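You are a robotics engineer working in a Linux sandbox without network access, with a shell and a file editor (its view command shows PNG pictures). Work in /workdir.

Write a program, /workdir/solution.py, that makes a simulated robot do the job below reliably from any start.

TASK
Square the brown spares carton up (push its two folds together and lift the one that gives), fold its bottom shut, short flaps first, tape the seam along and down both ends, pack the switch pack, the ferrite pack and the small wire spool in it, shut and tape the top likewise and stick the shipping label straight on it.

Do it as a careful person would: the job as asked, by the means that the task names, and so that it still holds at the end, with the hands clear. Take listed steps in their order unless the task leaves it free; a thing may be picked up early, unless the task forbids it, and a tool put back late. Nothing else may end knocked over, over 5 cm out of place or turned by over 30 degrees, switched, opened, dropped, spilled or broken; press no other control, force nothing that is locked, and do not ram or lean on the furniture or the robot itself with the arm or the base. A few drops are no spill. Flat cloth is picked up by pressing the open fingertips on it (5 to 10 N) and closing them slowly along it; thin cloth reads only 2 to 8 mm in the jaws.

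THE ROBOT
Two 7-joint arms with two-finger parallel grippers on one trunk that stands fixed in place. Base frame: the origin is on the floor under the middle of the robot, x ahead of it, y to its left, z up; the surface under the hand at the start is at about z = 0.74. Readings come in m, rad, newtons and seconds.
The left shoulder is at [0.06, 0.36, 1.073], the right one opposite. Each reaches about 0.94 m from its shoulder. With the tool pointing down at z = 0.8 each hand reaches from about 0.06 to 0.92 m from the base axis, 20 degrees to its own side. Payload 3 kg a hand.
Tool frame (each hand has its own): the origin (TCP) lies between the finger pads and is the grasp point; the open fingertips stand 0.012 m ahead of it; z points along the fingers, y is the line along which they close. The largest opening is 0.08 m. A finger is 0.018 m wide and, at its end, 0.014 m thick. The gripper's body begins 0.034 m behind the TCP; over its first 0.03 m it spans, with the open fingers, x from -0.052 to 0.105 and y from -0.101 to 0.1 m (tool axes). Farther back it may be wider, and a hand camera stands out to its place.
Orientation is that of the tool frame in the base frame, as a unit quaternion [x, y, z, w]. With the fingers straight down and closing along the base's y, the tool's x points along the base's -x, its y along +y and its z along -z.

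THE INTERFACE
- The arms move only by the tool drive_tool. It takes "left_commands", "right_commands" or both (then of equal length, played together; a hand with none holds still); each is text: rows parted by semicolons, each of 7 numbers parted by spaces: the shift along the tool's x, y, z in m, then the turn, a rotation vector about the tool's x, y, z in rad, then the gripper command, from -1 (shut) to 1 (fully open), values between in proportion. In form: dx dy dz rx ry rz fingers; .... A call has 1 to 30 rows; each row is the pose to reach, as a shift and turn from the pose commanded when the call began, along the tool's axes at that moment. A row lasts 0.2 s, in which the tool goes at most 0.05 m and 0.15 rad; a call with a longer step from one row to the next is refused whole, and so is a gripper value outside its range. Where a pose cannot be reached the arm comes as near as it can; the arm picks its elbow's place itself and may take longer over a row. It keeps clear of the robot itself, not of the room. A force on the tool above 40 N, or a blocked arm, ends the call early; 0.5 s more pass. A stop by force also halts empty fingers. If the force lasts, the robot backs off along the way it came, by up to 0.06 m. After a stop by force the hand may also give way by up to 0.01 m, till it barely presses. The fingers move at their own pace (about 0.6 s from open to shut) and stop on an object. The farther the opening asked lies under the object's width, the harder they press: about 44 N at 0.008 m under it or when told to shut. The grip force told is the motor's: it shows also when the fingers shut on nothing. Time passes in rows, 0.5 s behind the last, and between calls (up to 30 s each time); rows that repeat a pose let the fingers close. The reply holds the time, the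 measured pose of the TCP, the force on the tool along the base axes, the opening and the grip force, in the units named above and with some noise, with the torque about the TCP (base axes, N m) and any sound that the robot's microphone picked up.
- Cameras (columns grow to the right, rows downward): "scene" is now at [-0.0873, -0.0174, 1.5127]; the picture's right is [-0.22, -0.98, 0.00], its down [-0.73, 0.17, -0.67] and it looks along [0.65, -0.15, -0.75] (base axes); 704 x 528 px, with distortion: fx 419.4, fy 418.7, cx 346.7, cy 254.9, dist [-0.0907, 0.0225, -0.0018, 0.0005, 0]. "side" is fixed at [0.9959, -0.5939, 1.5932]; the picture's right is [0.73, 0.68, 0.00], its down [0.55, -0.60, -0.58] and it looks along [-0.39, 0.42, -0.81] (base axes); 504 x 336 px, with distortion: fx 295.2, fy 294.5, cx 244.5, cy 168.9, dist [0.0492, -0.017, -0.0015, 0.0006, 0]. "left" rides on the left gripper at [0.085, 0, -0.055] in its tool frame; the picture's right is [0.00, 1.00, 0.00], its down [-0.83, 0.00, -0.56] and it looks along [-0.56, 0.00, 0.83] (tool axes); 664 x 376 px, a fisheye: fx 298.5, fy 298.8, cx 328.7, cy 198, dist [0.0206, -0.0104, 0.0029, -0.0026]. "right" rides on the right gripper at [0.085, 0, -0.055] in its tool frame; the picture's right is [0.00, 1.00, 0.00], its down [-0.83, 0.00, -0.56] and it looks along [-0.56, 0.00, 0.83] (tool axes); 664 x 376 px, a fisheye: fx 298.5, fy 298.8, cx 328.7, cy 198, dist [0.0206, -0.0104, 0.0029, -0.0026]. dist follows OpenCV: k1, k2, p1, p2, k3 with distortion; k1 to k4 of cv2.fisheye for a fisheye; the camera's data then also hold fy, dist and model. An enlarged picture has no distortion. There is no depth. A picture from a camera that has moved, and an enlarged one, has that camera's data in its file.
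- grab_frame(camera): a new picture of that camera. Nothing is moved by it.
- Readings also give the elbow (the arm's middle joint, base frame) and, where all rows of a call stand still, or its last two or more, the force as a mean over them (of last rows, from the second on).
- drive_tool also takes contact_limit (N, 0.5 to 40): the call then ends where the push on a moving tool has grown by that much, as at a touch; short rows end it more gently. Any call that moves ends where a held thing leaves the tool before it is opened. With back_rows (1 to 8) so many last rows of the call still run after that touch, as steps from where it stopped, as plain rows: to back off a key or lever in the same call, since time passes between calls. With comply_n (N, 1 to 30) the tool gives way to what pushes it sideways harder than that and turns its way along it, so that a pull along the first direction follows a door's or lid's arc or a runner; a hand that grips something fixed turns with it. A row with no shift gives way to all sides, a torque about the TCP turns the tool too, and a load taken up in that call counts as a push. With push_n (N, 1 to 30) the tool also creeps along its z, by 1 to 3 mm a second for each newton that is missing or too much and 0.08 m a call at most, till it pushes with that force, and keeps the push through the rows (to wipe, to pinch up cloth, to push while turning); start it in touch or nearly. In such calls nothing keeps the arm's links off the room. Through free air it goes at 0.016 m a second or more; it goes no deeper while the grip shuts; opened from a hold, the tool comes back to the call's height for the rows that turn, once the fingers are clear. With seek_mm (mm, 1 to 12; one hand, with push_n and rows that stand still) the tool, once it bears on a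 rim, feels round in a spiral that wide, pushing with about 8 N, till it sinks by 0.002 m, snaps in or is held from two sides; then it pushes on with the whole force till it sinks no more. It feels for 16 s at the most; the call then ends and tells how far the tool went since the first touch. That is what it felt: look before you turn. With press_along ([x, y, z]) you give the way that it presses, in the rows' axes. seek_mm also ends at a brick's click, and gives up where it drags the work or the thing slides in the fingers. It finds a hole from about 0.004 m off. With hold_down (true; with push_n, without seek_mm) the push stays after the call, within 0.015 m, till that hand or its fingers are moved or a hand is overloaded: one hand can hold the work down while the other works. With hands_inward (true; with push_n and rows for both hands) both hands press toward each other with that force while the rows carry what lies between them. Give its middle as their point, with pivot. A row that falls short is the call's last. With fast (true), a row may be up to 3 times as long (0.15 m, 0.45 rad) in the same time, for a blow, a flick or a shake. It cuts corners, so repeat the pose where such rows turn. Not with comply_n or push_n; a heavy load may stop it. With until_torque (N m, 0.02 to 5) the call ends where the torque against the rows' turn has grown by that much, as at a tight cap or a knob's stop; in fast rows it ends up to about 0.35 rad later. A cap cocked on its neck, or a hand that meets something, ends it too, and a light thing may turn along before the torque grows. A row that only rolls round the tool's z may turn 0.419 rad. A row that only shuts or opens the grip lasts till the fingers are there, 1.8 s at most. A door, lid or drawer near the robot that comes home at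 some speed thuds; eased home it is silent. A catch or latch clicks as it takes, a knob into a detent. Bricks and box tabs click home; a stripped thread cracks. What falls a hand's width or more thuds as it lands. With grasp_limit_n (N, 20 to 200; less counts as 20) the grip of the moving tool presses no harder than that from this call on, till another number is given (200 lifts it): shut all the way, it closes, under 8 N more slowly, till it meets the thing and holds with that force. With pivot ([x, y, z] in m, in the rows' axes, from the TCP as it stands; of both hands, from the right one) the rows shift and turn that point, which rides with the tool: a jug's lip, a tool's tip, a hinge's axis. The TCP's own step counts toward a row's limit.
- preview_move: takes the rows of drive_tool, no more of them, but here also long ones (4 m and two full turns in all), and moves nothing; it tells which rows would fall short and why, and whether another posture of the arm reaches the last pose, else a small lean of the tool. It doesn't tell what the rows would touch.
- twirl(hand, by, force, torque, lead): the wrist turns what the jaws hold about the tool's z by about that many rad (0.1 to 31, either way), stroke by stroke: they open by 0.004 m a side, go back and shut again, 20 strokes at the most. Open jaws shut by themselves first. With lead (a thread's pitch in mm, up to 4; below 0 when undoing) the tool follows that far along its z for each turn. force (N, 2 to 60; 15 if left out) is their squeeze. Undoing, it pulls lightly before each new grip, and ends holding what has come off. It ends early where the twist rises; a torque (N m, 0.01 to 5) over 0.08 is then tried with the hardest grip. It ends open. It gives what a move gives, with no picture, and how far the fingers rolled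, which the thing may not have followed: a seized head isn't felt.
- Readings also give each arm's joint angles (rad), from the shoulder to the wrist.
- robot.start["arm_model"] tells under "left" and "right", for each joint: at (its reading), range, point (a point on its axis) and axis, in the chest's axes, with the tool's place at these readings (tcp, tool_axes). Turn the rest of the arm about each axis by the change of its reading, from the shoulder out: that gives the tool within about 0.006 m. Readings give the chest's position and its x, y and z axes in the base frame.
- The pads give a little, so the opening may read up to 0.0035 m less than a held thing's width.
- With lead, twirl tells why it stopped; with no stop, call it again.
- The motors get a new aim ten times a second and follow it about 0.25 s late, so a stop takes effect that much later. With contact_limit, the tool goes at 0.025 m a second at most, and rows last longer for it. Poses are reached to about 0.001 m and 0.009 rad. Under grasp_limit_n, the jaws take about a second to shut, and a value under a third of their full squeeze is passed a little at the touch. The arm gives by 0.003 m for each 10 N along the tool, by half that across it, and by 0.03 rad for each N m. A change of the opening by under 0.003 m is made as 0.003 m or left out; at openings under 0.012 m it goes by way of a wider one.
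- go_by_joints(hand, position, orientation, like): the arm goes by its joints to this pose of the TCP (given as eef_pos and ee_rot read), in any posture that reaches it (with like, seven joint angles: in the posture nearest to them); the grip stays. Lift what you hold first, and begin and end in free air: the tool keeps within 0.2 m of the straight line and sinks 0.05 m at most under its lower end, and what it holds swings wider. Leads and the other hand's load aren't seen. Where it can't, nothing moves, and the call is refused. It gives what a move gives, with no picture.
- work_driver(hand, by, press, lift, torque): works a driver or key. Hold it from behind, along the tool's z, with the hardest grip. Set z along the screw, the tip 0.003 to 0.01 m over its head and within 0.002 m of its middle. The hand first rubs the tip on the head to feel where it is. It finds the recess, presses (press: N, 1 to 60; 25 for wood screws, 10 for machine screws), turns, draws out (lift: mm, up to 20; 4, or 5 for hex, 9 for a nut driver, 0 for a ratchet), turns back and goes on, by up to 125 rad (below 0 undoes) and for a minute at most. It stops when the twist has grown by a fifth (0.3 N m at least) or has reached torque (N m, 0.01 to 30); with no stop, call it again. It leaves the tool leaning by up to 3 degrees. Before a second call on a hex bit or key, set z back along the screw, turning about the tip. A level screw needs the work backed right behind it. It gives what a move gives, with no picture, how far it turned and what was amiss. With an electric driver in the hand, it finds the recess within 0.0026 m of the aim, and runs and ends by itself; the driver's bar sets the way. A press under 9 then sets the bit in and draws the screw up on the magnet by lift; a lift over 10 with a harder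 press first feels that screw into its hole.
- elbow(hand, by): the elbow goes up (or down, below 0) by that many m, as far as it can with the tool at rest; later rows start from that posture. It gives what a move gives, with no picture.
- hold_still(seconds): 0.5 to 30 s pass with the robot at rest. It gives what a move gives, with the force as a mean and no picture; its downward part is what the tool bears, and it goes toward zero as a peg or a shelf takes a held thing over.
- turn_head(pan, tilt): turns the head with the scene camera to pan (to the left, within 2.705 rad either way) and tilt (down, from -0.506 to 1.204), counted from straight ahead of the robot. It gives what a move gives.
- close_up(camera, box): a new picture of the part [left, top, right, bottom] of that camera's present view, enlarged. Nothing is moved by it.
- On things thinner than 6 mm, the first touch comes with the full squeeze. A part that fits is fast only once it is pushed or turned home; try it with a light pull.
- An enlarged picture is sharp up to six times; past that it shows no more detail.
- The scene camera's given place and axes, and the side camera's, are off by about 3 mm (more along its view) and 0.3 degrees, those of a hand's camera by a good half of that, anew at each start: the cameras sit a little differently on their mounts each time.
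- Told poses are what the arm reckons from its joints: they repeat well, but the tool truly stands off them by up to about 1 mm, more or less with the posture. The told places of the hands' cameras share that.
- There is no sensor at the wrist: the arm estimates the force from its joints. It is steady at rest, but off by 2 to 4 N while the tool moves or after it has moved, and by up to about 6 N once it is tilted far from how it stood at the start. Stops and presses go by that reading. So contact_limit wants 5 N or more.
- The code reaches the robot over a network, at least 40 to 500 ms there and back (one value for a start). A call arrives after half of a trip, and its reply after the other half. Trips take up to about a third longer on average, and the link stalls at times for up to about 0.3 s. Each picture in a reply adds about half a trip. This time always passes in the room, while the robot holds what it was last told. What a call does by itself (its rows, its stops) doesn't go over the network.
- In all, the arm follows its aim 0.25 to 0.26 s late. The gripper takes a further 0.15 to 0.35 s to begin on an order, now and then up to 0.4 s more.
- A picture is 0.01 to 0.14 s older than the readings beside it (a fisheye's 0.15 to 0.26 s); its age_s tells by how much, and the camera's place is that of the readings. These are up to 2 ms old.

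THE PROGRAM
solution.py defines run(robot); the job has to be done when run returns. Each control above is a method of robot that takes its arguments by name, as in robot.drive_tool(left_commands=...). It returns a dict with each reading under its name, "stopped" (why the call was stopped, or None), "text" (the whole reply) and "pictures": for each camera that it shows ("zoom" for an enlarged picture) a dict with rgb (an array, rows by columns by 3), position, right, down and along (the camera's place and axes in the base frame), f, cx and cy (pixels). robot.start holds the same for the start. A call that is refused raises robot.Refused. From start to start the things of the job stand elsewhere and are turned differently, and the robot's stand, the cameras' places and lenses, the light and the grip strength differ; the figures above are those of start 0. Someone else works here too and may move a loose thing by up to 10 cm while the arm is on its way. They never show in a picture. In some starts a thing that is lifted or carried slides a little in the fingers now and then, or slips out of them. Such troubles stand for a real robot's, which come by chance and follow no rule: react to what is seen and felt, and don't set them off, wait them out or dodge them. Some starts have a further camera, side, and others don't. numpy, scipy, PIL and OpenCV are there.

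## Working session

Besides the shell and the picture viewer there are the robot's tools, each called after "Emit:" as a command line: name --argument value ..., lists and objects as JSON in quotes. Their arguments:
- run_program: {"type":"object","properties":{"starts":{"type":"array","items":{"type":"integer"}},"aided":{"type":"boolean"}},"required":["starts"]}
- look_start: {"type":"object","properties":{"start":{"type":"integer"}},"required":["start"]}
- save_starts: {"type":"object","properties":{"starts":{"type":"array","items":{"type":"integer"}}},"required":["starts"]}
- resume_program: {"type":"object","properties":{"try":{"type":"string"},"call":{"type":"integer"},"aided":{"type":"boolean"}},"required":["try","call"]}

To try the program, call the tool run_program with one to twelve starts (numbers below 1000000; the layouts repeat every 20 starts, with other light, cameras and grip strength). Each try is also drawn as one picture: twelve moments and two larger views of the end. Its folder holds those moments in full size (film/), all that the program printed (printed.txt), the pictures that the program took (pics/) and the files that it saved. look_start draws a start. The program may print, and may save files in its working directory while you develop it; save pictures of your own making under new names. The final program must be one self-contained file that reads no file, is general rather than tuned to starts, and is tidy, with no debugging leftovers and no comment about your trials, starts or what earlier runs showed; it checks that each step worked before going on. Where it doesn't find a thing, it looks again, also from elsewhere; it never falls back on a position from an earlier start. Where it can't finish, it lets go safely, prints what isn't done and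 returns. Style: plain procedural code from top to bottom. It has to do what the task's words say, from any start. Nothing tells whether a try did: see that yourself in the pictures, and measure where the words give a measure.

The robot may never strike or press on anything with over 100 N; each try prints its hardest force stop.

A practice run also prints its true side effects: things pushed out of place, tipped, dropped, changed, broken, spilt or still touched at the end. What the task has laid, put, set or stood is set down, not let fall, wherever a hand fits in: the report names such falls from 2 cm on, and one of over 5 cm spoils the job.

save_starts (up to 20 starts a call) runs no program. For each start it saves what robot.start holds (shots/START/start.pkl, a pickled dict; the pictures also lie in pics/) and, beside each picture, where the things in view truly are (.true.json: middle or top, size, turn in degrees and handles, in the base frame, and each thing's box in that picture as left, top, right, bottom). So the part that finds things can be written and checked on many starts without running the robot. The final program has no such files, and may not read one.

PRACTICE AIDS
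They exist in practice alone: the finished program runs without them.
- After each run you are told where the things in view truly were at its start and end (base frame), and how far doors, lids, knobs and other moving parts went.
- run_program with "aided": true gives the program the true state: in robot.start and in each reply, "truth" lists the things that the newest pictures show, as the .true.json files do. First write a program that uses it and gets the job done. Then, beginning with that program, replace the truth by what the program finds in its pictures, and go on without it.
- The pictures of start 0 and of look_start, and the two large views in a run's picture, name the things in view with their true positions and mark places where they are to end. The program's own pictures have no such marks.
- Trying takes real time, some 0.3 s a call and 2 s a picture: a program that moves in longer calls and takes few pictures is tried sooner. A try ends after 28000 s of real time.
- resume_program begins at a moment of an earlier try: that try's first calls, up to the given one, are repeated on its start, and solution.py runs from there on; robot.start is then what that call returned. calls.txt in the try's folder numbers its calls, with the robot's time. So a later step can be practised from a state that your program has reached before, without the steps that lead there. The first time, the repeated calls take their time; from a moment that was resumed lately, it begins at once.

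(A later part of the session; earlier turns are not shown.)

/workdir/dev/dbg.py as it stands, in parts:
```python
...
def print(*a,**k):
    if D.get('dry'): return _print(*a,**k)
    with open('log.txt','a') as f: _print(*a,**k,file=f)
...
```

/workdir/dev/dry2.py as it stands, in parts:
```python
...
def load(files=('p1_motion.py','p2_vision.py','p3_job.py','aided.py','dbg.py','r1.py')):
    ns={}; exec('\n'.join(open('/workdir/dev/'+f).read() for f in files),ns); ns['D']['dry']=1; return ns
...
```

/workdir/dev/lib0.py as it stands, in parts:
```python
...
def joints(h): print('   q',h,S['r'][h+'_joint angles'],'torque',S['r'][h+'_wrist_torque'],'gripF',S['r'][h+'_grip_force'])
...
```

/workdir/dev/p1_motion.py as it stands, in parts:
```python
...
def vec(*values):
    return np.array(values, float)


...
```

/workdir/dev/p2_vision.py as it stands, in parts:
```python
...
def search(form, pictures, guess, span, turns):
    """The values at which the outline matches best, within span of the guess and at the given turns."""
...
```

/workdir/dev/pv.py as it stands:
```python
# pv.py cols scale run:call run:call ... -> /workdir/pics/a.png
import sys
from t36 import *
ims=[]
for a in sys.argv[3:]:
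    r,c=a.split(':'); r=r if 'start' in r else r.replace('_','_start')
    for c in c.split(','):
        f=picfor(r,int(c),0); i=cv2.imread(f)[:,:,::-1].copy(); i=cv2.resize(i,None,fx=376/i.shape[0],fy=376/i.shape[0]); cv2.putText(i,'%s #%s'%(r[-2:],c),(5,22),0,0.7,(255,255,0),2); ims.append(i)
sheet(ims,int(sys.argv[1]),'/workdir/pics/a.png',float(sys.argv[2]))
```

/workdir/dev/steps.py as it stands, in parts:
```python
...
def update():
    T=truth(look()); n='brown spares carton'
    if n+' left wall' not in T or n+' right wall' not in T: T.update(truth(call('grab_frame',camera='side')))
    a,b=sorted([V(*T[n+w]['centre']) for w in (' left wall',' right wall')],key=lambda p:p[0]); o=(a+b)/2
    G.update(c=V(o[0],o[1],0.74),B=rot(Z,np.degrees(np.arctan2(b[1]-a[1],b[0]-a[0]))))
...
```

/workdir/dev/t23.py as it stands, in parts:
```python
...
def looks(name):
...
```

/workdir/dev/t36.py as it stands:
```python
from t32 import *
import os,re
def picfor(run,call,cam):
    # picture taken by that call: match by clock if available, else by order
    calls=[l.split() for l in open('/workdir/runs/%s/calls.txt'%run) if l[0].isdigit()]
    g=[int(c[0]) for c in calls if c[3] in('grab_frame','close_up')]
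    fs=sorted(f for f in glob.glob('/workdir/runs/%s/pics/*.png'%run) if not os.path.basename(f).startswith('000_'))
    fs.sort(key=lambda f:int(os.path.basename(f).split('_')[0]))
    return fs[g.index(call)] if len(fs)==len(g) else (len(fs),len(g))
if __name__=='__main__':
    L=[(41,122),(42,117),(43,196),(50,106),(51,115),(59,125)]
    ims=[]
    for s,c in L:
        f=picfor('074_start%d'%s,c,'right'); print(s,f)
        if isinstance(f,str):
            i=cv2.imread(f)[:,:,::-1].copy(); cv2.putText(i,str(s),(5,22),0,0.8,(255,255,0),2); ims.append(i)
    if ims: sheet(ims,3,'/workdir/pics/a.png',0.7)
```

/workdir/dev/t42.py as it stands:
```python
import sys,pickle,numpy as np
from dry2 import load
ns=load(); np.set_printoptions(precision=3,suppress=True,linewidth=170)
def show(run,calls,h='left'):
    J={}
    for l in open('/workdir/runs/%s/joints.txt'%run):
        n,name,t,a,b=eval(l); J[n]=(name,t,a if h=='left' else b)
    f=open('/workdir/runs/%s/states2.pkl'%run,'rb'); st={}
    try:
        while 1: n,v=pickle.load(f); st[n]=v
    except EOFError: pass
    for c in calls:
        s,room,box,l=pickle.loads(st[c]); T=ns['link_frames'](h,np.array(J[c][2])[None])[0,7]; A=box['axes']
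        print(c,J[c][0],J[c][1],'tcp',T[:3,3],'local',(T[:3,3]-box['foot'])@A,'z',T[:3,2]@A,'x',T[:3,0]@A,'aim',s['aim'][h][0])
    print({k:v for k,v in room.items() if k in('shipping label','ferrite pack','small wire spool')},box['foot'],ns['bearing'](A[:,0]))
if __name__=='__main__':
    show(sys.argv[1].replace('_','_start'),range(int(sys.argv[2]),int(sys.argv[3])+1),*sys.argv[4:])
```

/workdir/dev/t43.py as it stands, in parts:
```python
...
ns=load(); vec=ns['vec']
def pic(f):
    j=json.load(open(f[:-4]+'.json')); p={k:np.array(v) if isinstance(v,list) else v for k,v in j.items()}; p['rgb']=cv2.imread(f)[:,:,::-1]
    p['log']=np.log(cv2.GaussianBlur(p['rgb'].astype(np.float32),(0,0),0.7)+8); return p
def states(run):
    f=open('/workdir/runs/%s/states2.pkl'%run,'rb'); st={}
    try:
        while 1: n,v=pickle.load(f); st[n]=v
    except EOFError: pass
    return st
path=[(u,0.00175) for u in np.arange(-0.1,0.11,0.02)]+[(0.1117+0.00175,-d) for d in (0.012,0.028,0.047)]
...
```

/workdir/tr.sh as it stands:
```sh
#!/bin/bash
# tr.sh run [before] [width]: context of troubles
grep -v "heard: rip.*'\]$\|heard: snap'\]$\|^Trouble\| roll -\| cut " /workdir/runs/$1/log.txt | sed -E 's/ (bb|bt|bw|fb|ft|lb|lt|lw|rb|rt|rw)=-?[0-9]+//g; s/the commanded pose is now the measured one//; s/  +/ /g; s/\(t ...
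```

View /workdir/pics/a.png

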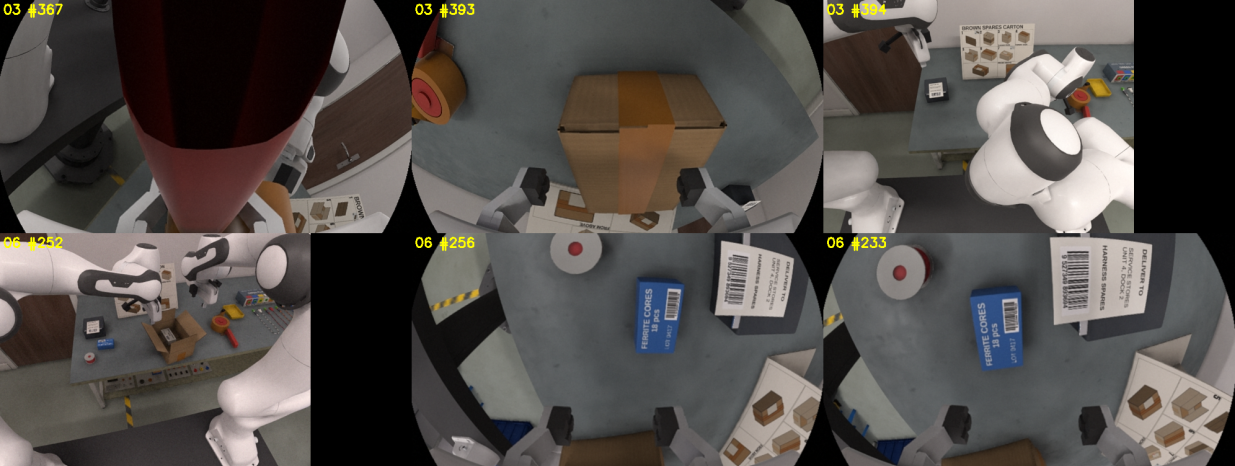

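```bash
cd /workdir/dev; python3 t42.py 087_106 233 238; grep -n "^23[4-7]" ../runs/087_start106/calls.txt | cut -c1-420; cd ..; ./tr.sh 087_start108 3 210 | head -50
```

```text
233 grab_frame 446.6 tcp [0.649 0.096 0.894] local [0.144 0.349 0.154] z [ 0.199 -0.055 -0.978] x [0.264 0.964 0.   ] aim [0.649 0.097 0.894]
234 drive_tool 450.2 tcp [0.606 0.084 0.94 ] local [0.1   0.345 0.2  ] z [ 0.26   0.003 -0.966] x [0.966 0.004 0.26 ] aim [0.606 0.084 0.94 ]
235 drive_tool 452.9 tcp [0.646 0.091 0.795] local [0.14  0.345 0.055] z [ 0.259  0.003 -0.966] x [0.966 0.003 0.259] aim [0.646 0.091 0.795]
236 drive_tool 456.8 tcp [0.647 0.091 0.786] local [0.141 0.345 0.046] z [ 0.258  0.004 -0.966] x [0.966 0.006 0.258] aim [0.646 0.09  0.786]
237 drive_tool 458.2 tcp [0.646 0.091 0.785] local [0.14  0.345 0.045] z [ 0.258  0.003 -0.966] x [0.966 0.006 0.258] aim [0.646 0.09  0.786]
238 grab_frame 458.2 tcp [0.646 0.091 0.785] local [0.14  0.345 0.045] z [ 0.258  0.003 -0.966] x [0.966 0.006 0.258] aim [0.646 0.09  0.786]
{'shipping label': array([0.725, 0.149, 1.075]), 'ferrite pack': array([ 0.643,  0.09 , 84.986])} [ 0.566 -0.273  0.74 ] 9.78287529408481
234:234 450.2 s drive_tool
235:235 452.9 s drive_tool
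236:236 456.8 s drive_tool
237:237 458.2 s drive_tool
 see#169 tape gun/0 r q0.94 (0.507 -0.399) 19 0 ERR -2.9 3.1 1.0 0.0 [t1:0.39 t2:0.33]
 see#177 standing/0 lrs q0.75 (0.485 -0.134) 28 87 90 90 90 89 ERR -0.9 -0.2 0.1 -0.4 0.0 0.0 -0.1 -0.8 
 call:102 < call:1632 < by_joints:371 < bring:388 < tape_is_whole:713 < shut:1320
#179 TROUBLE a move was refused (it found no way there; nothing moved) t=351 L [0.4411 0.1811 1.1113] [4.2 3. 0.5] w0.0800 R [ 0.4299 -0.3612 1.1116] [-1.2 0.5 0.4] w0.0800 ([0.519, -0.203, 0.861], 28.0, 90)
--
 see#243 switch pack/1 l q1.00 (0.337 0.144) 3 ERR 0.5 1.9 0.0 [s0:0.83 s2:0.75]
 see#245 switch pack/1 l q1.00 (0.338 0.144) 3 ERR 0.7 1.8 -0.1 [s0:0.83 s2:0.61]
 take_hold:201 < pack:1436
#249 TROUBLE the switch pack is not in the jaws t=478 L [0.3376 0.1439 0.776 ] [-1.4 2.6 0.5] w0.0000 R [ 0.4 -0.5998 1.1502] [-0.7 0.6 1.1] w0.0800 ([0.527, -0.203, 0.787], -153.0, 90)
--
#353 short flaps held t=666 L [0.3613 0.0094 0.9486] [ 3. 1.9 -1.1] w0.0800 R [ 0.552 -0.1615 0.8321] [-0.4 -2.3 13.2] w0.0602 ([0.54, -0.207, 0.787], -149.0, 90)
 >>#354 ['left hand out of reach, approached as far as the arm can: row 2 (row 2: joint 6 at its end (1 is at the shoulder); short by 0.017 m and 0.0 rad)']
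 fold_long_flaps:1044 < shut:1316
#355 TROUBLE  (out of reach) t=668 L [0.3641 0.0045 0.9309] [ 3.2 3. -1.3] w0.0800 R [ 0.5521 -0.1618 0.8317] [ 0.1 -2.9 12.1] w0.0602 ([0.54, -0.207, 0.787], -149.0, 90)
--
#375 short flaps held t=718 L [0.3603 0.0098 0.9493] [ 2.6 1.5 -1.3] w0.0800 R [ 0.55 -0.1634 0.8315] [ 0.5 -2.9 11.6] w0.0602 ([0.538, -0.208, 0.787], -150.0, 90)
 >>#376 ['left hand out of reach, approached as far as the arm can: row 2 (row 2: joint 6 at its end (1 is at the shoulder); short by 0.017 m and 0.0 rad)']
 fold_long_flaps:1044 < shut:1316
#377 TROUBLE  (out of reach) t=719 L [0.3634 0.0055 0.9307] [ 4.1 1. -1.9] w0.0800 R [ 0.5501 -0.1636 0.8312] [ 0.7 -2.6 10.5] w0.0602 ([0.538, -0.208, 0.787], -150.0, 90)
--
#397 short flaps held t=771 L [0.3595 0.0104 0.9484] [ 2.8 1.5 -1.7] w0.0800 R [ 0.5474 -0.1648 0.8315] [-0.7 -2.8 12.2] w0.0602 ([0.535, -0.209, 0.787], -150.0, 90)
 >>#398 ['left hand out of reach, approached as far as the arm can: row 2 (row 2: joint 6 at its end (1 is at the shoulder); short by 0.017 m and 0.0 rad)']
 fold_long_flaps:1044 < shut:1316
#399 TROUBLE  (out of reach) t=772 L [0.3619 0.0056 0.9298] [ 4.4 1. -1.5] w0.0800 R [ 0.5474 -0.165 0.8313] [-0.5 -2.4 10.9] w0.0602 ([0.535, -0.209, 0.787], -150.0, 90)
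```

```bash
cd /workdir; grep "plan \|STEP\|see#.*standing" runs/087_start108/log.txt | cut -c1-170 | sed -n 1,60p; sed -n '350,354p;418,422p' runs/087_start108/joints.txt | cut -c1-150
```

```text
STEP 0 finding the carton and the tape gun #0
STEP 1 squaring the carton up #2
  plan stand_up 0.53 {'l': array([ 1.04, -1.05, -0.56,  2.72, -1.26,  1.16, -0.2 ])}
  see#55 standing/0 lrs q0.94 (0.481 -0.135) 28 39 1 -1 2 -1 ERR -0.8 0.6 -0.0 0.7 0.5 -0.7 1.6 -0.8 
  plan square_up 0.74 {'l': array([-0.72, -1.18,  0.71,  2.72,  1.08,  0.98,  0.01]), 'r': array([-1.82,  0.82,  2.  ,  1.98, -0.33,  1.9 , -3.29])}
  see#71 standing/0 lrs q0.89 (0.482 -0.136) 28 90 0 1 -20 -20 ERR -0.1 -0.1 -0.1 0.1 0.5 0.5 -0.4 -0.1 
STEP 2 shutting and taping the bottom #71
  see#81 standing/0 lrs q0.84 (0.484 -0.136) 28 89 1 1 -53 -53 ERR -0.1 -0.1 0.2 1.1 0.7 0.7 -0.8 -0.6 
  see#92 standing/0 lrs q0.88 (0.489 -0.136) 28 87 51 45 -54 -53 ERR 0.5 -1.0 -0.3 0.4 6.4 -0.2 -1.3 -0.2 
  plan fold_long_flaps 0.46 {'l': array([-0.48, -0.74,  0.27,  2.6 ,  1.02,  1.25, -1.69]), 'r': array([-2.02,  1.37,  2.28,  2.47, -0.92,  1.45, -1.44])}
  see#116 standing/0 rs q0.68 (0.486 -0.135) 28 87 88 88 89 87 ERR -0.5 -0.8 0.2 -0.1 -1.8 -1.8 -1.6 -2.6 [s0:0.61]
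  plan take_gun 0.34 {'r': array([-0.29, -0.58,  0.1 ,  2.39,  0.1 ,  1.25, -0.54])}
  see#177 standing/0 lrs q0.75 (0.485 -0.134) 28 87 90 90 90 89 ERR -0.9 -0.2 0.1 -0.4 0.0 0.0 -0.1 -0.8 
  see#192 standing/0 lrs q0.89 (0.486 -0.134) 28 87 90 88 91 83 ERR 0.3 0.1 0.4 -0.0 -0.3 -2.0 0.2 -7.4 [s0:0.89 s0:0.81]
  see#199 standing/0 lrs q0.74 (0.485 -0.133) 28 87 90 90 92 90 ERR -1.0 0.8 0.2 -0.5 0.0 0.0 1.6 -0.0 
  see#205 standing/0 lrs q0.88 (0.488 -0.134) 28 87 90 90 90 91 ERR 1.9 -0.2 0.4 -0.0 0.0 -0.0 -0.4 0.4 
STEP 3 turning the carton over #205
  plan turn_over 3.19 {'l': array([-0.06, -0.69, -0.2 ,  2.77,  1.41,  1.17, -2.04]), 'r': None}
  see#226 standing/0 lrs q0.93 (0.489 -0.134) 27 92 2 -1 0 1 ERR 0.1 -0.3 0.2 -0.2 0.7 0.2 -0.3 -0.2 
  see#234 standing/0 lrs q0.86 (0.490 -0.136) 27 93 2 -1 -55 -55 ERR 0.5 -0.2 0.2 0.1 0.6 0.1 -1.8 -1.1 
STEP 4 packing the switch pack #234
  see#262 standing/0 lrs q0.84 (0.490 -0.137) 27 93 1 -1 -55 -54 ERR 0.7 -1.1 0.1 0.2 0.3 0.1 -1.9 -0.8 
  see#287 standing/0 lrs q0.87 (0.495 -0.142) 28 93 1 -1 -55 -54 ERR 0.1 -1.3 0.5 0.0 0.2 0.0 -2.0 -0.9 
STEP 5 packing the ferrite pack #287
  see#310 standing/0 lrs q0.88 (0.495 -0.142) 29 93 1 -1 -55 -54 ERR 0.4 -1.4 0.6 0.1 0.3 0.1 -2.1 -0.9 
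STEP 6 packing the small wire spool #310
  see#335 standing/0 lrs q0.82 (0.496 -0.142) 29 93 2 -1 -55 -54 ERR 0.8 -1.5 0.6 0.1 0.5 -0.2 -2.0 -0.1 
STEP 7 shutting and taping the top #335
  see#346 standing/0 lrs q0.90 (0.499 -0.144) 31 93 48 48 -54 -53 ERR 1.8 -0.6 -0.1 0.1 2.2 1.7 -1.2 0.5 
  plan fold_long_flaps 0.57 {'l': array([-1.91,  1.54,  2.14,  2.64, -0.86,  1.04, -0.25]), 'r': array([-2.01,  1.38,  2.27,  2.46, -0.91,  1.46, -1.5 ])}
  see#368 standing/0 lrs q0.89 (0.497 -0.144) 30 93 47 48 -54 -53 ERR 0.5 -1.0 0.4 0.0 -3.1 -3.2 -1.2 0.3 [s0:0.89 s0:0.77]
  plan fold_long_flaps 0.57 {'l': array([-1.91,  1.54,  2.14,  2.64, -0.86,  1.04, -0.26]), 'r': array([-2.01,  1.38,  2.27,  2.46, -0.92,  1.46, -1.49])}
  see#390 standing/0 lrs q0.90 (0.495 -0.145) 30 93 47 48 -55 -53 ERR 1.2 -1.0 -0.2 0.1 -5.0 -5.0 -1.8 0.3 [s0:0.90 s0:0.77]
  plan fold_long_flaps 0.56 {'l': array([-1.9 ,  1.54,  2.14,  2.64, -0.85,  1.05, -0.27]), 'r': array([-2.01,  1.38,  2.27,  2.46, -0.92,  1.46, -1.48])}
  see#412 standing/0 lrs q0.89 (0.492 -0.146) 29 93 47 48 -54 -53 ERR 0.3 -1.7 0.2 0.2 -5.3 -5.2 -1.6 0.4 [s0:0.88 s0:0.75]
  plan fold_long_flaps 0.56 {'l': array([-0.47, -0.75,  0.27,  2.61,  1.02,  1.23, -1.66]), 'r': array([-2.02,  1.38,  2.27,  2.47, -0.92,  1.46, -1.47])}
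  see#436 standing/0 rs q0.77 (0.491 -0.145) 30 92 88 88 88 89 ERR -0.6 -1.7 0.9 -0.4 -1.9 -2.0 -1.9 -1.1 [s0:0.67]
  see#496 standing/0 lrs q0.83 (0.490 -0.144) 30 92 90 90 91 89 ERR -1.9 -0.2 0.6 -0.3 -0.0 -0.0 1.1 -1.3 
  see#502 standing/0 lrs q0.90 (0.493 -0.144) 30 92 90 90 89 88 ERR 0.9 -0.9 0.5 -0.1 -0.0 -0.0 -1.2 -2.6 
STEP 8 sticking the label on #502
  plan lay_label 0.83 {'l': array([ 1.92,  1.33, -2.42,  2.67,  1.48,  1.7 , -2.71]), 'r': array([ 0.03, -0.2 , -0.27,  2.  ,  0.16,  1.83, -2.81])}
  see#537 standing/0 lrs q0.90 (0.492 -0.144) 30 92 90 90 89 88 ERR -0.1 -0.2 0.5 -0.1 0.1 0.1 -1.2 -2.7 
  see#560 standing/0 lrs q0.90 (0.492 -0.144) 30 92 90 90 89 87 ERR -0.4 -0.7 0.5 -0.0 0.1 0.0 -1.3 -2.8 
(350, 'drive_tool', 662.7, [-0.695, 0.138, 1.44, 2.892, -0.204, -0.529, -0.122], [-1.145, 1.178, 1.496, 2.386, -1.613, 0.958, -0.799])
(351, 'drive_tool', 664.5, [-0.7, 0.136, 1.443, 2.892, -0.206, -0.529, -0.12], [-1.082, 1.218, 1.347, 2.36, -1.756, 0.899, -0.744])
(352, 'drive_tool', 666.2, [-0.7, 0.136, 1.443, 2.892, -0.206, -0.529, -0.12], [-1.054, 1.223, 1.302, 2.344, -1.794, 0.885, -0.728])
(353, 'grab_frame', 666.2, [-0.7, 0.136, 1.443, 2.892, -0.206, -0.529, -0.12], [-1.054, 1.223, 1.302, 2.344, -1.794, 0.885, -0.728])
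(354, 'drive_tool', 667.5, [-0.389, 0.244, 1.187, 2.873, -0.016, -0.581, -0.316], [-1.054, 1.223, 1.3, 2.344, -1.794, 0.885, -0.73])
(418, 'drive_tool', 819.3, [-0.361, -0.538, 1.361, 2.684, 2.149, 0.513, -1.881], [-1.077, 1.222, 1.309, 2.374, -1.812, 0.899, -0.682])
(419, 'grab_frame', 819.3, [-0.361, -0.538, 1.361, 2.684, 2.149, 0.513, -1.881], [-1.077, 1.222, 1.309, 2.374, -1.812, 0.899, -0.682])
(420, 'drive_tool', 821.3, [-0.874, -0.684, 1.899, 2.543, 2.44, 0.658, -2.039], [-1.077, 1.222, 1.309, 2.374, -1.812, 0.901, -0.682])
(421, 'drive_tool', 828.0, [-1.133, -0.871, 2.091, 2.162, 2.325, 0.606, -1.803], [-1.077, 1.222, 1.307, 2.374, -1.812, 0.899, -0.682])
(422, 'drive_tool', 830.2, [-1.134, -0.874, 2.093, 2.161, 2.327, 0.606, -1.803], [-1.077, 1.222, 1.307, 2.374, -1.812, 0.899, -0.682])
```

```bash
cd /workdir; grep -h "tape [0-9]" runs/087*/log.txt | cut -c1-150; grep "roll\|cut\|handle\|pressed\|along" runs/087_start118/log.txt | head -24 | cut -c1-120
```

```text
  #175 tape 17 15 16 18 17 15 13 13 15 19 27 73 63 71 / 21 17 19 21 21 22 21 26 35 38 43 54 55 57
  #372 tape 14 13 12 12 13 14 12 14 16 18 25 62 62 57 / 13 13 15 19 22 24 26 28 33 33 40 51 50 53
  #177 tape 63 64 62 61 56 53 49 43 36 28 24 65 57 58 / 52 28 30 30 31 29 30 30 30 23 15 74 69 69
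  #385 tape 52 58 58 56 56 52 48 45 37 29 20 65 61 61 / 31 29 33 34 33 32 29 29 27 21 15 66 62 59
  #186 tape 18 30 29 27 24 20 23 18 13 21 24 66 64 68 / 30 22 20 20 17 15 14 14 18 29 48 49 47 57
  #189 tape 13 12 21 26 24 25 26 23 20 15 16 18 13 6 / 23 19 19 20 19 15 13 11 12 15 30 59 58 56
  #420 tape 15 15 14 18 21 23 25 24 15 10 15 66 66 63 / 17 16 15 15 16 18 19 14 18 22 31 63 58 54
  #178 tape 15 12 14 16 13 14 17 22 28 32 36 66 64 62 / 29 19 21 23 22 22 24 27 32 39 37 53 53 53
  #187 tape 56 59 58 58 56 53 47 39 31 28 24 58 59 56 / 28 27 28 27 26 24 24 22 21 15 12 67 68 64
  #391 tape 36 42 46 48 49 48 43 35 30 18 13 60 54 56 / 27 27 28 30 29 28 26 25 20 16 14 61 59 61
  #205 tape 27 44 45 44 38 30 19 13 12 18 22 70 62 63 / 24 17 16 16 15 13 14 21 32 48 75 61 60 60
  #502 tape 20 25 26 22 24 22 22 19 12 18 26 65 58 60 / 19 18 19 19 17 17 14 15 22 46 64 55 50 53
  #165 tape 25 31 34 39 42 43 41 32 25 26 17 73 64 66 / 22 14 13 13 14 15 20 25 27 31 34 55 60 58
  #450 tape 15 16 18 21 30 36 32 26 21 19 13 60 58 56 / 13 13 13 13 13 15 16 21 24 29 30 58 54 54
  #216 tape 29 33 31 33 30 29 25 17 14 11 12 60 63 61 / 25 24 18 17 20 14 12 13 13 12 12 63 58 59
  #588 tape 15 15 18 19 22 24 24 17 12 10 16 67 68 66 / 18 15 14 12 14 13 12 12 13 12 15 59 56 64
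  #183 tape 16 25 29 32 30 28 21 18 13 14 12 64 62 62 / 20 15 14 13 15 17 19 24 24 17 12 57 56 56
  #406 tape 15 14 14 19 19 19 19 15 13 11 13 68 62 57 / 15 14 13 15 13 15 15 14 16 16 15 59 53 55
  #192 tape 54 57 58 58 54 50 43 38 35 34 27 67 1 4 / 42 28 30 30 29 28 27 24 23 16 13 66 63 62
  #217 tape 52 58 58 55 53 48 39 33 24 17 11 62 6 3 / 45 28 28 28 27 24 23 22 21 16 12 70 65 67
  #301 tape 49 54 54 54 49 42 36 29 23 17 11 62 57 52 / 44 29 31 30 29 28 25 24 24 18 13 67 63 64
  #502 tape 49 49 47 43 42 39 32 27 21 11 10 56 53 54 / 33 34 35 34 34 31 30 26 24 17 13 59 56 55
  #181 tape 33 35 34 36 30 26 23 18 15 14 19 68 63 65 / 33 23 22 21 18 15 14 14 19 30 54 50 56 54
  #452 tape 16 14 14 13 16 18 19 24 18 12 16 68 63 62 / 19 19 21 21 19 16 14 13 15 28 46 46 51 50
  #129 handle 4.8 -0.0077 grip 37
  #134 roll -0.043 -0.0010 3.5 heard: rip
  #135 roll -0.028 -0.0010 3.2 
  #136 roll -0.028 -0.0025 4.4 heard: rip
  #137 roll -0.010 -0.0025 4.2 
  #138 roll -0.010 -0.0040 5.3 heard: rip
  #140 pressed 0.0090 [-1.5 -0.3  4.6]
#147 along 0.0051 t=299 L [ 0.4842 -0.2191  0.9233] [-3.9  0.3 18.3] w0.0798 R [ 0.3873 -0.306   1.0805] [-0.4  0.3 11. 
  #150 roll -0.010 -0.0010 0.5 
  #151 roll -0.010 -0.0025 0.5 
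  #152 roll -0.010 -0.0040 1.7 
  #153 roll -0.010 -0.0055 3.8 heard: rip
  #154 roll -0.026 -0.0055 13.0 
  #155 roll -0.026 -0.0070 14.3 
  #156 roll -0.026 -0.0085 13.7 
  #157 roll -0.032 -0.0100 12.6 
  #158 roll -0.036 -0.0115 13.6 
  #159 roll -0.039 -0.0130 0.8 
  #160 roll -0.042 -0.0140 0.4 
  #161 roll -0.045 -0.0140 0.3 
  #162 roll -0.048 -0.0140 0.3 
  #163 cut 46 
  #164 cut 42 
  #165 cut 38 
```

```bash
cd /workdir; sed -n '/#165 cut/,/#19[0-3] tape/p' runs/087_start118/log.txt | cut -c1-260; grep "#116\|#11[0-9] \|see#1[01]" runs/087_start118/log.txt | cut -c1-200; cd dev; python3 t42.py 087_118 149 163 right | cut -c1-140; python3 pv.py 3 0.62 087_118:191,169,129
```

```text
  #165 cut 38 
  #166 cut 34 
  #167 cut 30 
#169 taped t=331 L [ 0.4839 -0.2192  0.923 ] [-3.6 -1.1 20.1] w0.0798 R [ 0.3465 -0.3177  1.0279] [-1.7 -0.2 -2.7] w0.0223 ([0.585, -0.328, 0.862], 20.0, 90) bb=90 bt=7 bw=92 fb=90 lb=90 lt=-1 lw=88 rb=90 rw=88
  #170 handle 4.5 -0.0080 grip 37
== put_gun_back  #170 t=331
   >>#172 ['heard: snap']
  see#178 tape gun/0 r q0.94 (0.711 -0.632) 6 0 ERR 1.4 2.4 0.2 0.0 [t1:0.43 t3:0.33]
  see#186 standing/0 lrs q0.72 (0.562 -0.260) 20 86 90 90 90 90 ERR -1.9 0.2 0.3 -1.1 0.0 0.0 -0.4 0.3 
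  see#192 standing/0 lrs q0.80 (0.560 -0.260) 20 88 90 90 90 91 ERR -3.4 -0.6 0.1 0.3 0.0 -0.0 -0.6 0.3 
  #192 tape 54 57 58 58 54 50 43 38 35 34 27 67 1 4 / 42 28 30 30 29 28 27 24 23 16 13 66 63 62
#114 taken over t=234 L [ 0.4966 -0.2822  0.9233] [-2.1 -1.1  8.9] w0.0800 R [ 0.6035 -0.3439  1.0208] [-1.4  0.3  1.4] w0.0635 ([0.56, -0.344, 0.861], 17.0, 90) bb=90 bt=3 bw=93 fb=90 ft=1 lb=90 lt=-
  see#117 standing/0 rs q0.67 (0.539 -0.269) 16 87 88 88 89 88 ERR -2.2 1.8 -0.9 -0.2 -2.0 -2.1 -1.6 -2.0 [s0:0.59]
== lay_tape  #117 t=237
149 drive_tool 304.1 tcp [ 0.295 -0.332  1.03 ] local [-0.251  0.007  0.29 ] z [ 0.07   0.996 -0.05 ] x [-0.785  0.086  0.613] aim [ 0.295 -
150 drive_tool 305.5 tcp [ 0.305 -0.329  1.031] local [-0.241  0.007  0.291] z [ 0.069  0.996 -0.052] x [-0.786  0.087  0.612] aim [ 0.305 -
151 drive_tool 306.8 tcp [ 0.307 -0.329  1.031] local [-0.24   0.006  0.291] z [ 0.071  0.996 -0.051] x [-0.787  0.087  0.611] aim [ 0.306 -
152 drive_tool 308.0 tcp [ 0.308 -0.328  1.031] local [-0.238  0.007  0.291] z [ 0.069  0.996 -0.05 ] x [-0.787  0.085  0.611] aim [ 0.308 -
153 drive_tool 309.2 tcp [ 0.309 -0.328  1.031] local [-0.237  0.007  0.291] z [ 0.071  0.996 -0.054] x [-0.785  0.089  0.614] aim [ 0.309 -
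154 drive_tool 310.8 tcp [ 0.307 -0.329  1.019] local [-0.239  0.006  0.279] z [ 0.07   0.997 -0.046] x [-0.806  0.083  0.586] aim [ 0.309 -
155 drive_tool 312.1 tcp [ 0.308 -0.329  1.019] local [-0.238  0.006  0.279] z [ 0.07   0.997 -0.045] x [-0.806  0.083  0.587] aim [ 0.311 -
156 drive_tool 313.3 tcp [ 0.31  -0.328  1.019] local [-0.236  0.007  0.279] z [ 0.068  0.997 -0.044] x [-0.806  0.081  0.586] aim [ 0.312 -
157 drive_tool 314.5 tcp [ 0.313 -0.327  1.014] local [-0.233  0.006  0.274] z [ 0.072  0.996 -0.042] x [-0.815  0.083  0.574] aim [ 0.314 -
158 drive_tool 315.7 tcp [ 0.314 -0.327  1.01 ] local [-0.232  0.006  0.27 ] z [ 0.072  0.996 -0.047] x [-0.821  0.086  0.564] aim [ 0.315 -
159 drive_tool 317.0 tcp [ 0.317 -0.325  1.002] local [-0.229  0.007  0.262] z [ 0.07   0.996 -0.049] x [-0.785  0.085  0.614] aim [ 0.316 -
160 drive_tool 318.2 tcp [ 0.318 -0.326  0.999] local [-0.228  0.007  0.259] z [ 0.07   0.996 -0.05 ] x [-0.786  0.086  0.613] aim [ 0.317 -
161 drive_tool 319.4 tcp [ 0.318 -0.325  0.997] local [-0.227  0.007  0.257] z [ 0.067  0.996 -0.05 ] x [-0.786  0.084  0.612] aim [ 0.317 -
162 drive_tool 320.6 tcp [ 0.317 -0.325  0.993] local [-0.228  0.007  0.253] z [ 0.067  0.996 -0.05 ] x [-0.785  0.084  0.614] aim [ 0.317 -
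163 drive_tool 322.4 tcp [ 0.33  -0.322  1.004] local [-0.215  0.007  0.264] z [ 0.061  0.997 -0.055] x [-0.72   0.082  0.689] aim [ 0.331 -
{} [ 0.539 -0.269  0.74 ] 16.10213113962915
```

View /workdir/pics/a.png

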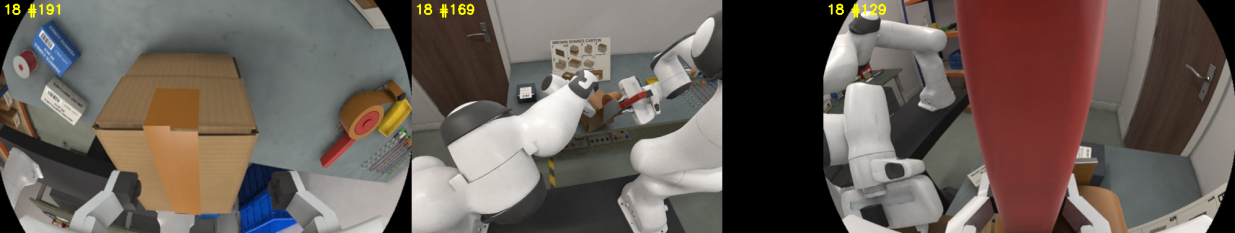

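```bash
cd /workdir/dev; export OMP_NUM_THREADS=1; sed -n 1,40p t43.py; ls t3*.py t2*.py | tr '\n' ' '; grep -l see_handle t*.py
```

```text
from t36 import *
import re,json,pickle
from dry2 import load
ns=load(); vec=ns['vec']
def pic(f):
    j=json.load(open(f[:-4]+'.json')); p={k:np.array(v) if isinstance(v,list) else v for k,v in j.items()}; p['rgb']=cv2.imread(f)[:,:,::-1]
    p['log']=np.log(cv2.GaussianBlur(p['rgb'].astype(np.float32),(0,0),0.7)+8); return p
def states(run):
    f=open('/workdir/runs/%s/states2.pkl'%run,'rb'); st={}
    try:
        while 1: n,v=pickle.load(f); st[n]=v
    except EOFError: pass
    return st
path=[(u,0.00175) for u in np.arange(-0.1,0.11,0.02)]+[(0.1117+0.00175,-d) for d in (0.012,0.028,0.047)]
if __name__=='__main__':
  for d in sorted(glob.glob('/workdir/runs/085_*')):
    run=os.path.basename(d); L=open(d+'/log.txt').read().split('\n'); st=states(run)
    for i,l in enumerate(L):
        if re.match(r'  #\d+ tape [-0-9n]',l):
            sees=[int(re.match(r'  see#(\d+)',x).group(1)) for x in L[:i] if x.startswith('  see#')][-2:]; out=[]
            for end,c in zip((-1,1),sees):
                box=pickle.loads(st[c+1] if c+1 in st else st[c])[2]; p=pic(picfor(run,c-1,0)); A=box['axes']
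                def diff(vs):
                    across=np.outer(vs,A[:,1]+A[:,0]/np.tan(np.radians(box['shear'])))
                    P=np.array([box['foot']+A@vec(end*u,0,box['rim']+z)+across for u,z in path])
                    return np.linalg.norm([ns['tint_at'](p,c,P)@vec(-.5,.5,.5,-.5) for c in np.eye(3)],axis=0)
                out.append((diff([-.04,-.012,.012,.04]),diff([-.06,-.04,.04,.06])))
            (a,na),(b,nb)=out; m=np.r_[np.fmax(a[:11],b[10::-1]),a[11:],b[11:]]; n=np.r_[np.fmax(na[:11],nb[10::-1]),na[11:],nb[11:]]
            print(run[-2:],' '.join('%2.0f'%(100*v) for v in m),' | null',' '.join('%.0f'%(100*v) for v in n))
t2.py t20.py t21.py t22.py t23.py t24.py t25.py t26.py t27.py t28.py t29.py t3.py t30.py t31.py t32.py t33.py t34.py t35.py t36.py t37.py t38.py t39.py t28.py
t40.py
```

```bash
cd /workdir/dev; export OMP_NUM_THREADS=1; cat > t51.py <<'E'
from t43 import *
np.set_printoptions(precision=1,suppress=True,linewidth=170)
ns['keep']=lambda:0; ns['trace']=lambda *a:0; ns['note']=lambda *a,**k:0
def setup(run,c):
    st=states(run); s,room,box,l=pickle.loads(st[c]); ns['box'].update(box); ns['room'].update(room)
    J={}
    for l in open('/workdir/runs/%s/joints.txt'%run):
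        n,name,t,a,b=eval(l); J[n]=(a,b)
    rep={}
    for h,q in zip(('left','right'),J[c]):
        T=ns['link_frames'](h,np.array(q)[None])[0,7]; rep.update({h+'_joint angles':q,h+'_eef_pos':T[:3,3],h+'_ee_rot':ns['Rotation'].from_matrix(T[:3,:3]).as_quat(),h+'_width':0.08})
    ns['state']['reply']=rep
if __name__=='__main__':
  for d in sorted(glob.glob('/workdir/runs/087_*')):
    run=os.path.basename(d); LK=pickle.load(open(d+'/looks.pkl','rb')); out=[]
    for l in LK:
        if l['name']=='standing' and l['cams']==['left','right','scene'] and l['pos'][0][2]>1.1 and l['pos'][1][2]<l['pos'][0][2]-0.08 and min(l['values'][4:])>70:
            c=l['n']; setup(run,c-3); ns['box']['flaps']=[90]*4
            ns['picture_of']=lambda cam: dict(pic(picfor(run,c-1,0)),name=cam)
            P=ns['pictures_of']('right'); v,q=ns['fit'](ns['STANDING'],P,ns['box_values'](),vec(.02,.02,5,3,2,2,4,4)); t=l['truth']
            e=lambda v:'%.1f %.1f %.1f'%(*(v-t)[:2]*1000,(v-t)[2]) if t is not None else '-'
            out.append('%.2f>%.2f (%s > %s)'%(l['match'],q,e(l['values']),e(v)))
    print(run[-3:],' | '.join(out[:4]))
  run='087_start103'; setup(run,366); p=pic(picfor(run,367,0)); point,axes=ns['pose_of']('right'); middles=np.array([(x,0,-0.022) for x in np.arange(0.01,0.07,0.002)])
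  print(np.exp(ns['tint_at'](p,ns['WHITE']/1.2,middles[:,None]@axes.T+point)[:,0])); print(ns['tint_at'](p,ns['RED'],middles[:,None]@axes.T+point)[:,0])
E
python3 t51.py
```

```text
100 
101 
103 0.48>0.82 (1.4 -0.9 -0.3 > 2.1 -1.6 -0.3) | 0.43>0.83 (1.8 -1.5 -0.4 > 2.3 -1.5 -0.4) | 0.47>0.82 (1.6 -1.0 -0.4 > 2.3 -1.5 -0.4) | 0.42>0.82 (2.2 -1.6 -0.4 > 2.3 -1.5 -0.3)
104 
106 
107 
108 0.74>0.81 (-1.0 0.8 0.2 > -4.1 1.4 -0.0) | 0.88>0.96 (1.9 -0.2 0.4 > 1.8 0.3 0.5)
110 
113 
115 
118 0.69>0.90 (-1.0 1.7 0.2 > -0.1 2.1 0.1) | 0.74>0.93 (-3.9 -0.3 0.1 > -4.0 -0.8 0.3)
119 
[61.  62.4 64.2 61.8 62.  64.7 65.2 63.7 65.  64.1 63.7 64.6 63.2 63.2 61.9 62.2 61.6 58.5 56.5 56.3 55.5 54.  53.1 10.5 10.9 10.  10.1  9.9  9.8 11.2]
[0.3 0.3 0.3 0.3 0.3 0.3 0.3 0.3 0.3 0.3 0.3 0.3 0.4 0.4 0.4 0.4 0.4 0.4 0.4 0.4 0.4 0.4 0.5 0.4 0.3 0.3 0.4 0.3 0.4 0.3]
```

```bash
cd /workdir/dev; export OMP_NUM_THREADS=1; cat > t52.py <<'E'
from t51 import *
np.set_printoptions(precision=2,suppress=True,linewidth=170)
run='087_start108'; setup(run,346); s=pickle.loads(states(run)[346])[0]; ns['state'].update(s); ns['print']=lambda *a,**k:0
def bring(goals,g):
    work=ns['dense'](goals); hand='left'; entry=work[hand][0]; rest=ns['parked'](hand,entry[1])
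    lead=ns['dense']({hand:[rest]+ns['crossing'](hand,rest,entry,True)+[entry]})[hand]
    for q in ([-1.91,1.54,2.14,2.64,-0.86,1.04,-0.25],[-0.47,-0.75,0.27,2.61,1.02,1.23,-1.66]):
        tr,c=ns['follow'](hand,np.array([q]),lead+work[hand]); print(c); print(tr[:len(lead)+8:2,0])
    raise SystemExit
ns['bring']=bring; ns['fold_long_flaps']()
E
python3 t52.py; sed -n '347,350p' ../runs/087_start108/joints.txt | cut -c1-100
```

```text
(347, 'drive_tool', 648.9, [-0.576, -0.66, 0.805, 2.347, 0.476, 1.318, -1.087], [-0.068, -0.424, 0.0
(348, 'go_by_joints', 652.9, [-2.272, 1.096, 2.328, 2.705, -0.216, 0.75, -0.728], [-0.068, -0.422, 0
(349, 'go_by_joints', 659.2, [-2.272, 1.096, 2.327, 2.704, -0.216, 0.752, -0.728], [-2.004, 1.389, 2
(350, 'drive_tool', 662.7, [-0.695, 0.138, 1.44, 2.892, -0.204, -0.529, -0.122], [-1.145, 1.178, 1.4Traceback (most recent call last):
  File "/workdir/dev/t52.py", line 10, in <module>
    ns['bring']=bring; ns['fold_long_flaps']()
                       ~~~~~~~~~~~~~~~~~~~~~^^
  File "<string>", line 1723, in g
KeyError: 'clock'
```

```bash
cd /workdir/dev; cat > t53.py <<'E'
import glob,re,numpy as np
np.set_printoptions(precision=2,suppress=True,linewidth=170)
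from numpy import array
n=0
for d in sorted(glob.glob('/workdir/runs/087_*')):
    J=[eval(l) for l in open(d+'/joints.txt')]; last=0
    for l in open(d+'/log.txt'):
        m=re.search(r'#(\d+)',l)
        if m: last=int(m.group(1))
        if l.startswith('  plan ') and 'array' in l:
            D=eval(l[l.index('{'):]); G=[j for j in J if last<j[0]<last+14 and j[1]=='go_by_joints']
            for h,q in D.items():
                if q is None or not G: continue
                got=min((array(j[3 if h=='l' else 4]) for j in G),key=lambda a:abs(a-q).max()); n+=1
                if abs(got-q).max()>0.25: print(d[-3:],l.split()[1][:9],h,q,got)
print(n)
E
python3 t53.py | cut -c1-140 | head -40
```

```text
108 fold_long l [-1.91  1.54  2.14  2.64 -0.86  1.04 -0.25] [-2.27  1.1   2.33  2.71 -0.22  0.75 -0.73]
108 fold_long l [-1.91  1.54  2.14  2.64 -0.86  1.04 -0.26] [-2.27  1.1   2.33  2.7  -0.21  0.75 -0.74]
108 fold_long l [-1.9   1.54  2.14  2.64 -0.85  1.05 -0.27] [-2.27  1.09  2.33  2.69 -0.2   0.77 -0.76]
82
```

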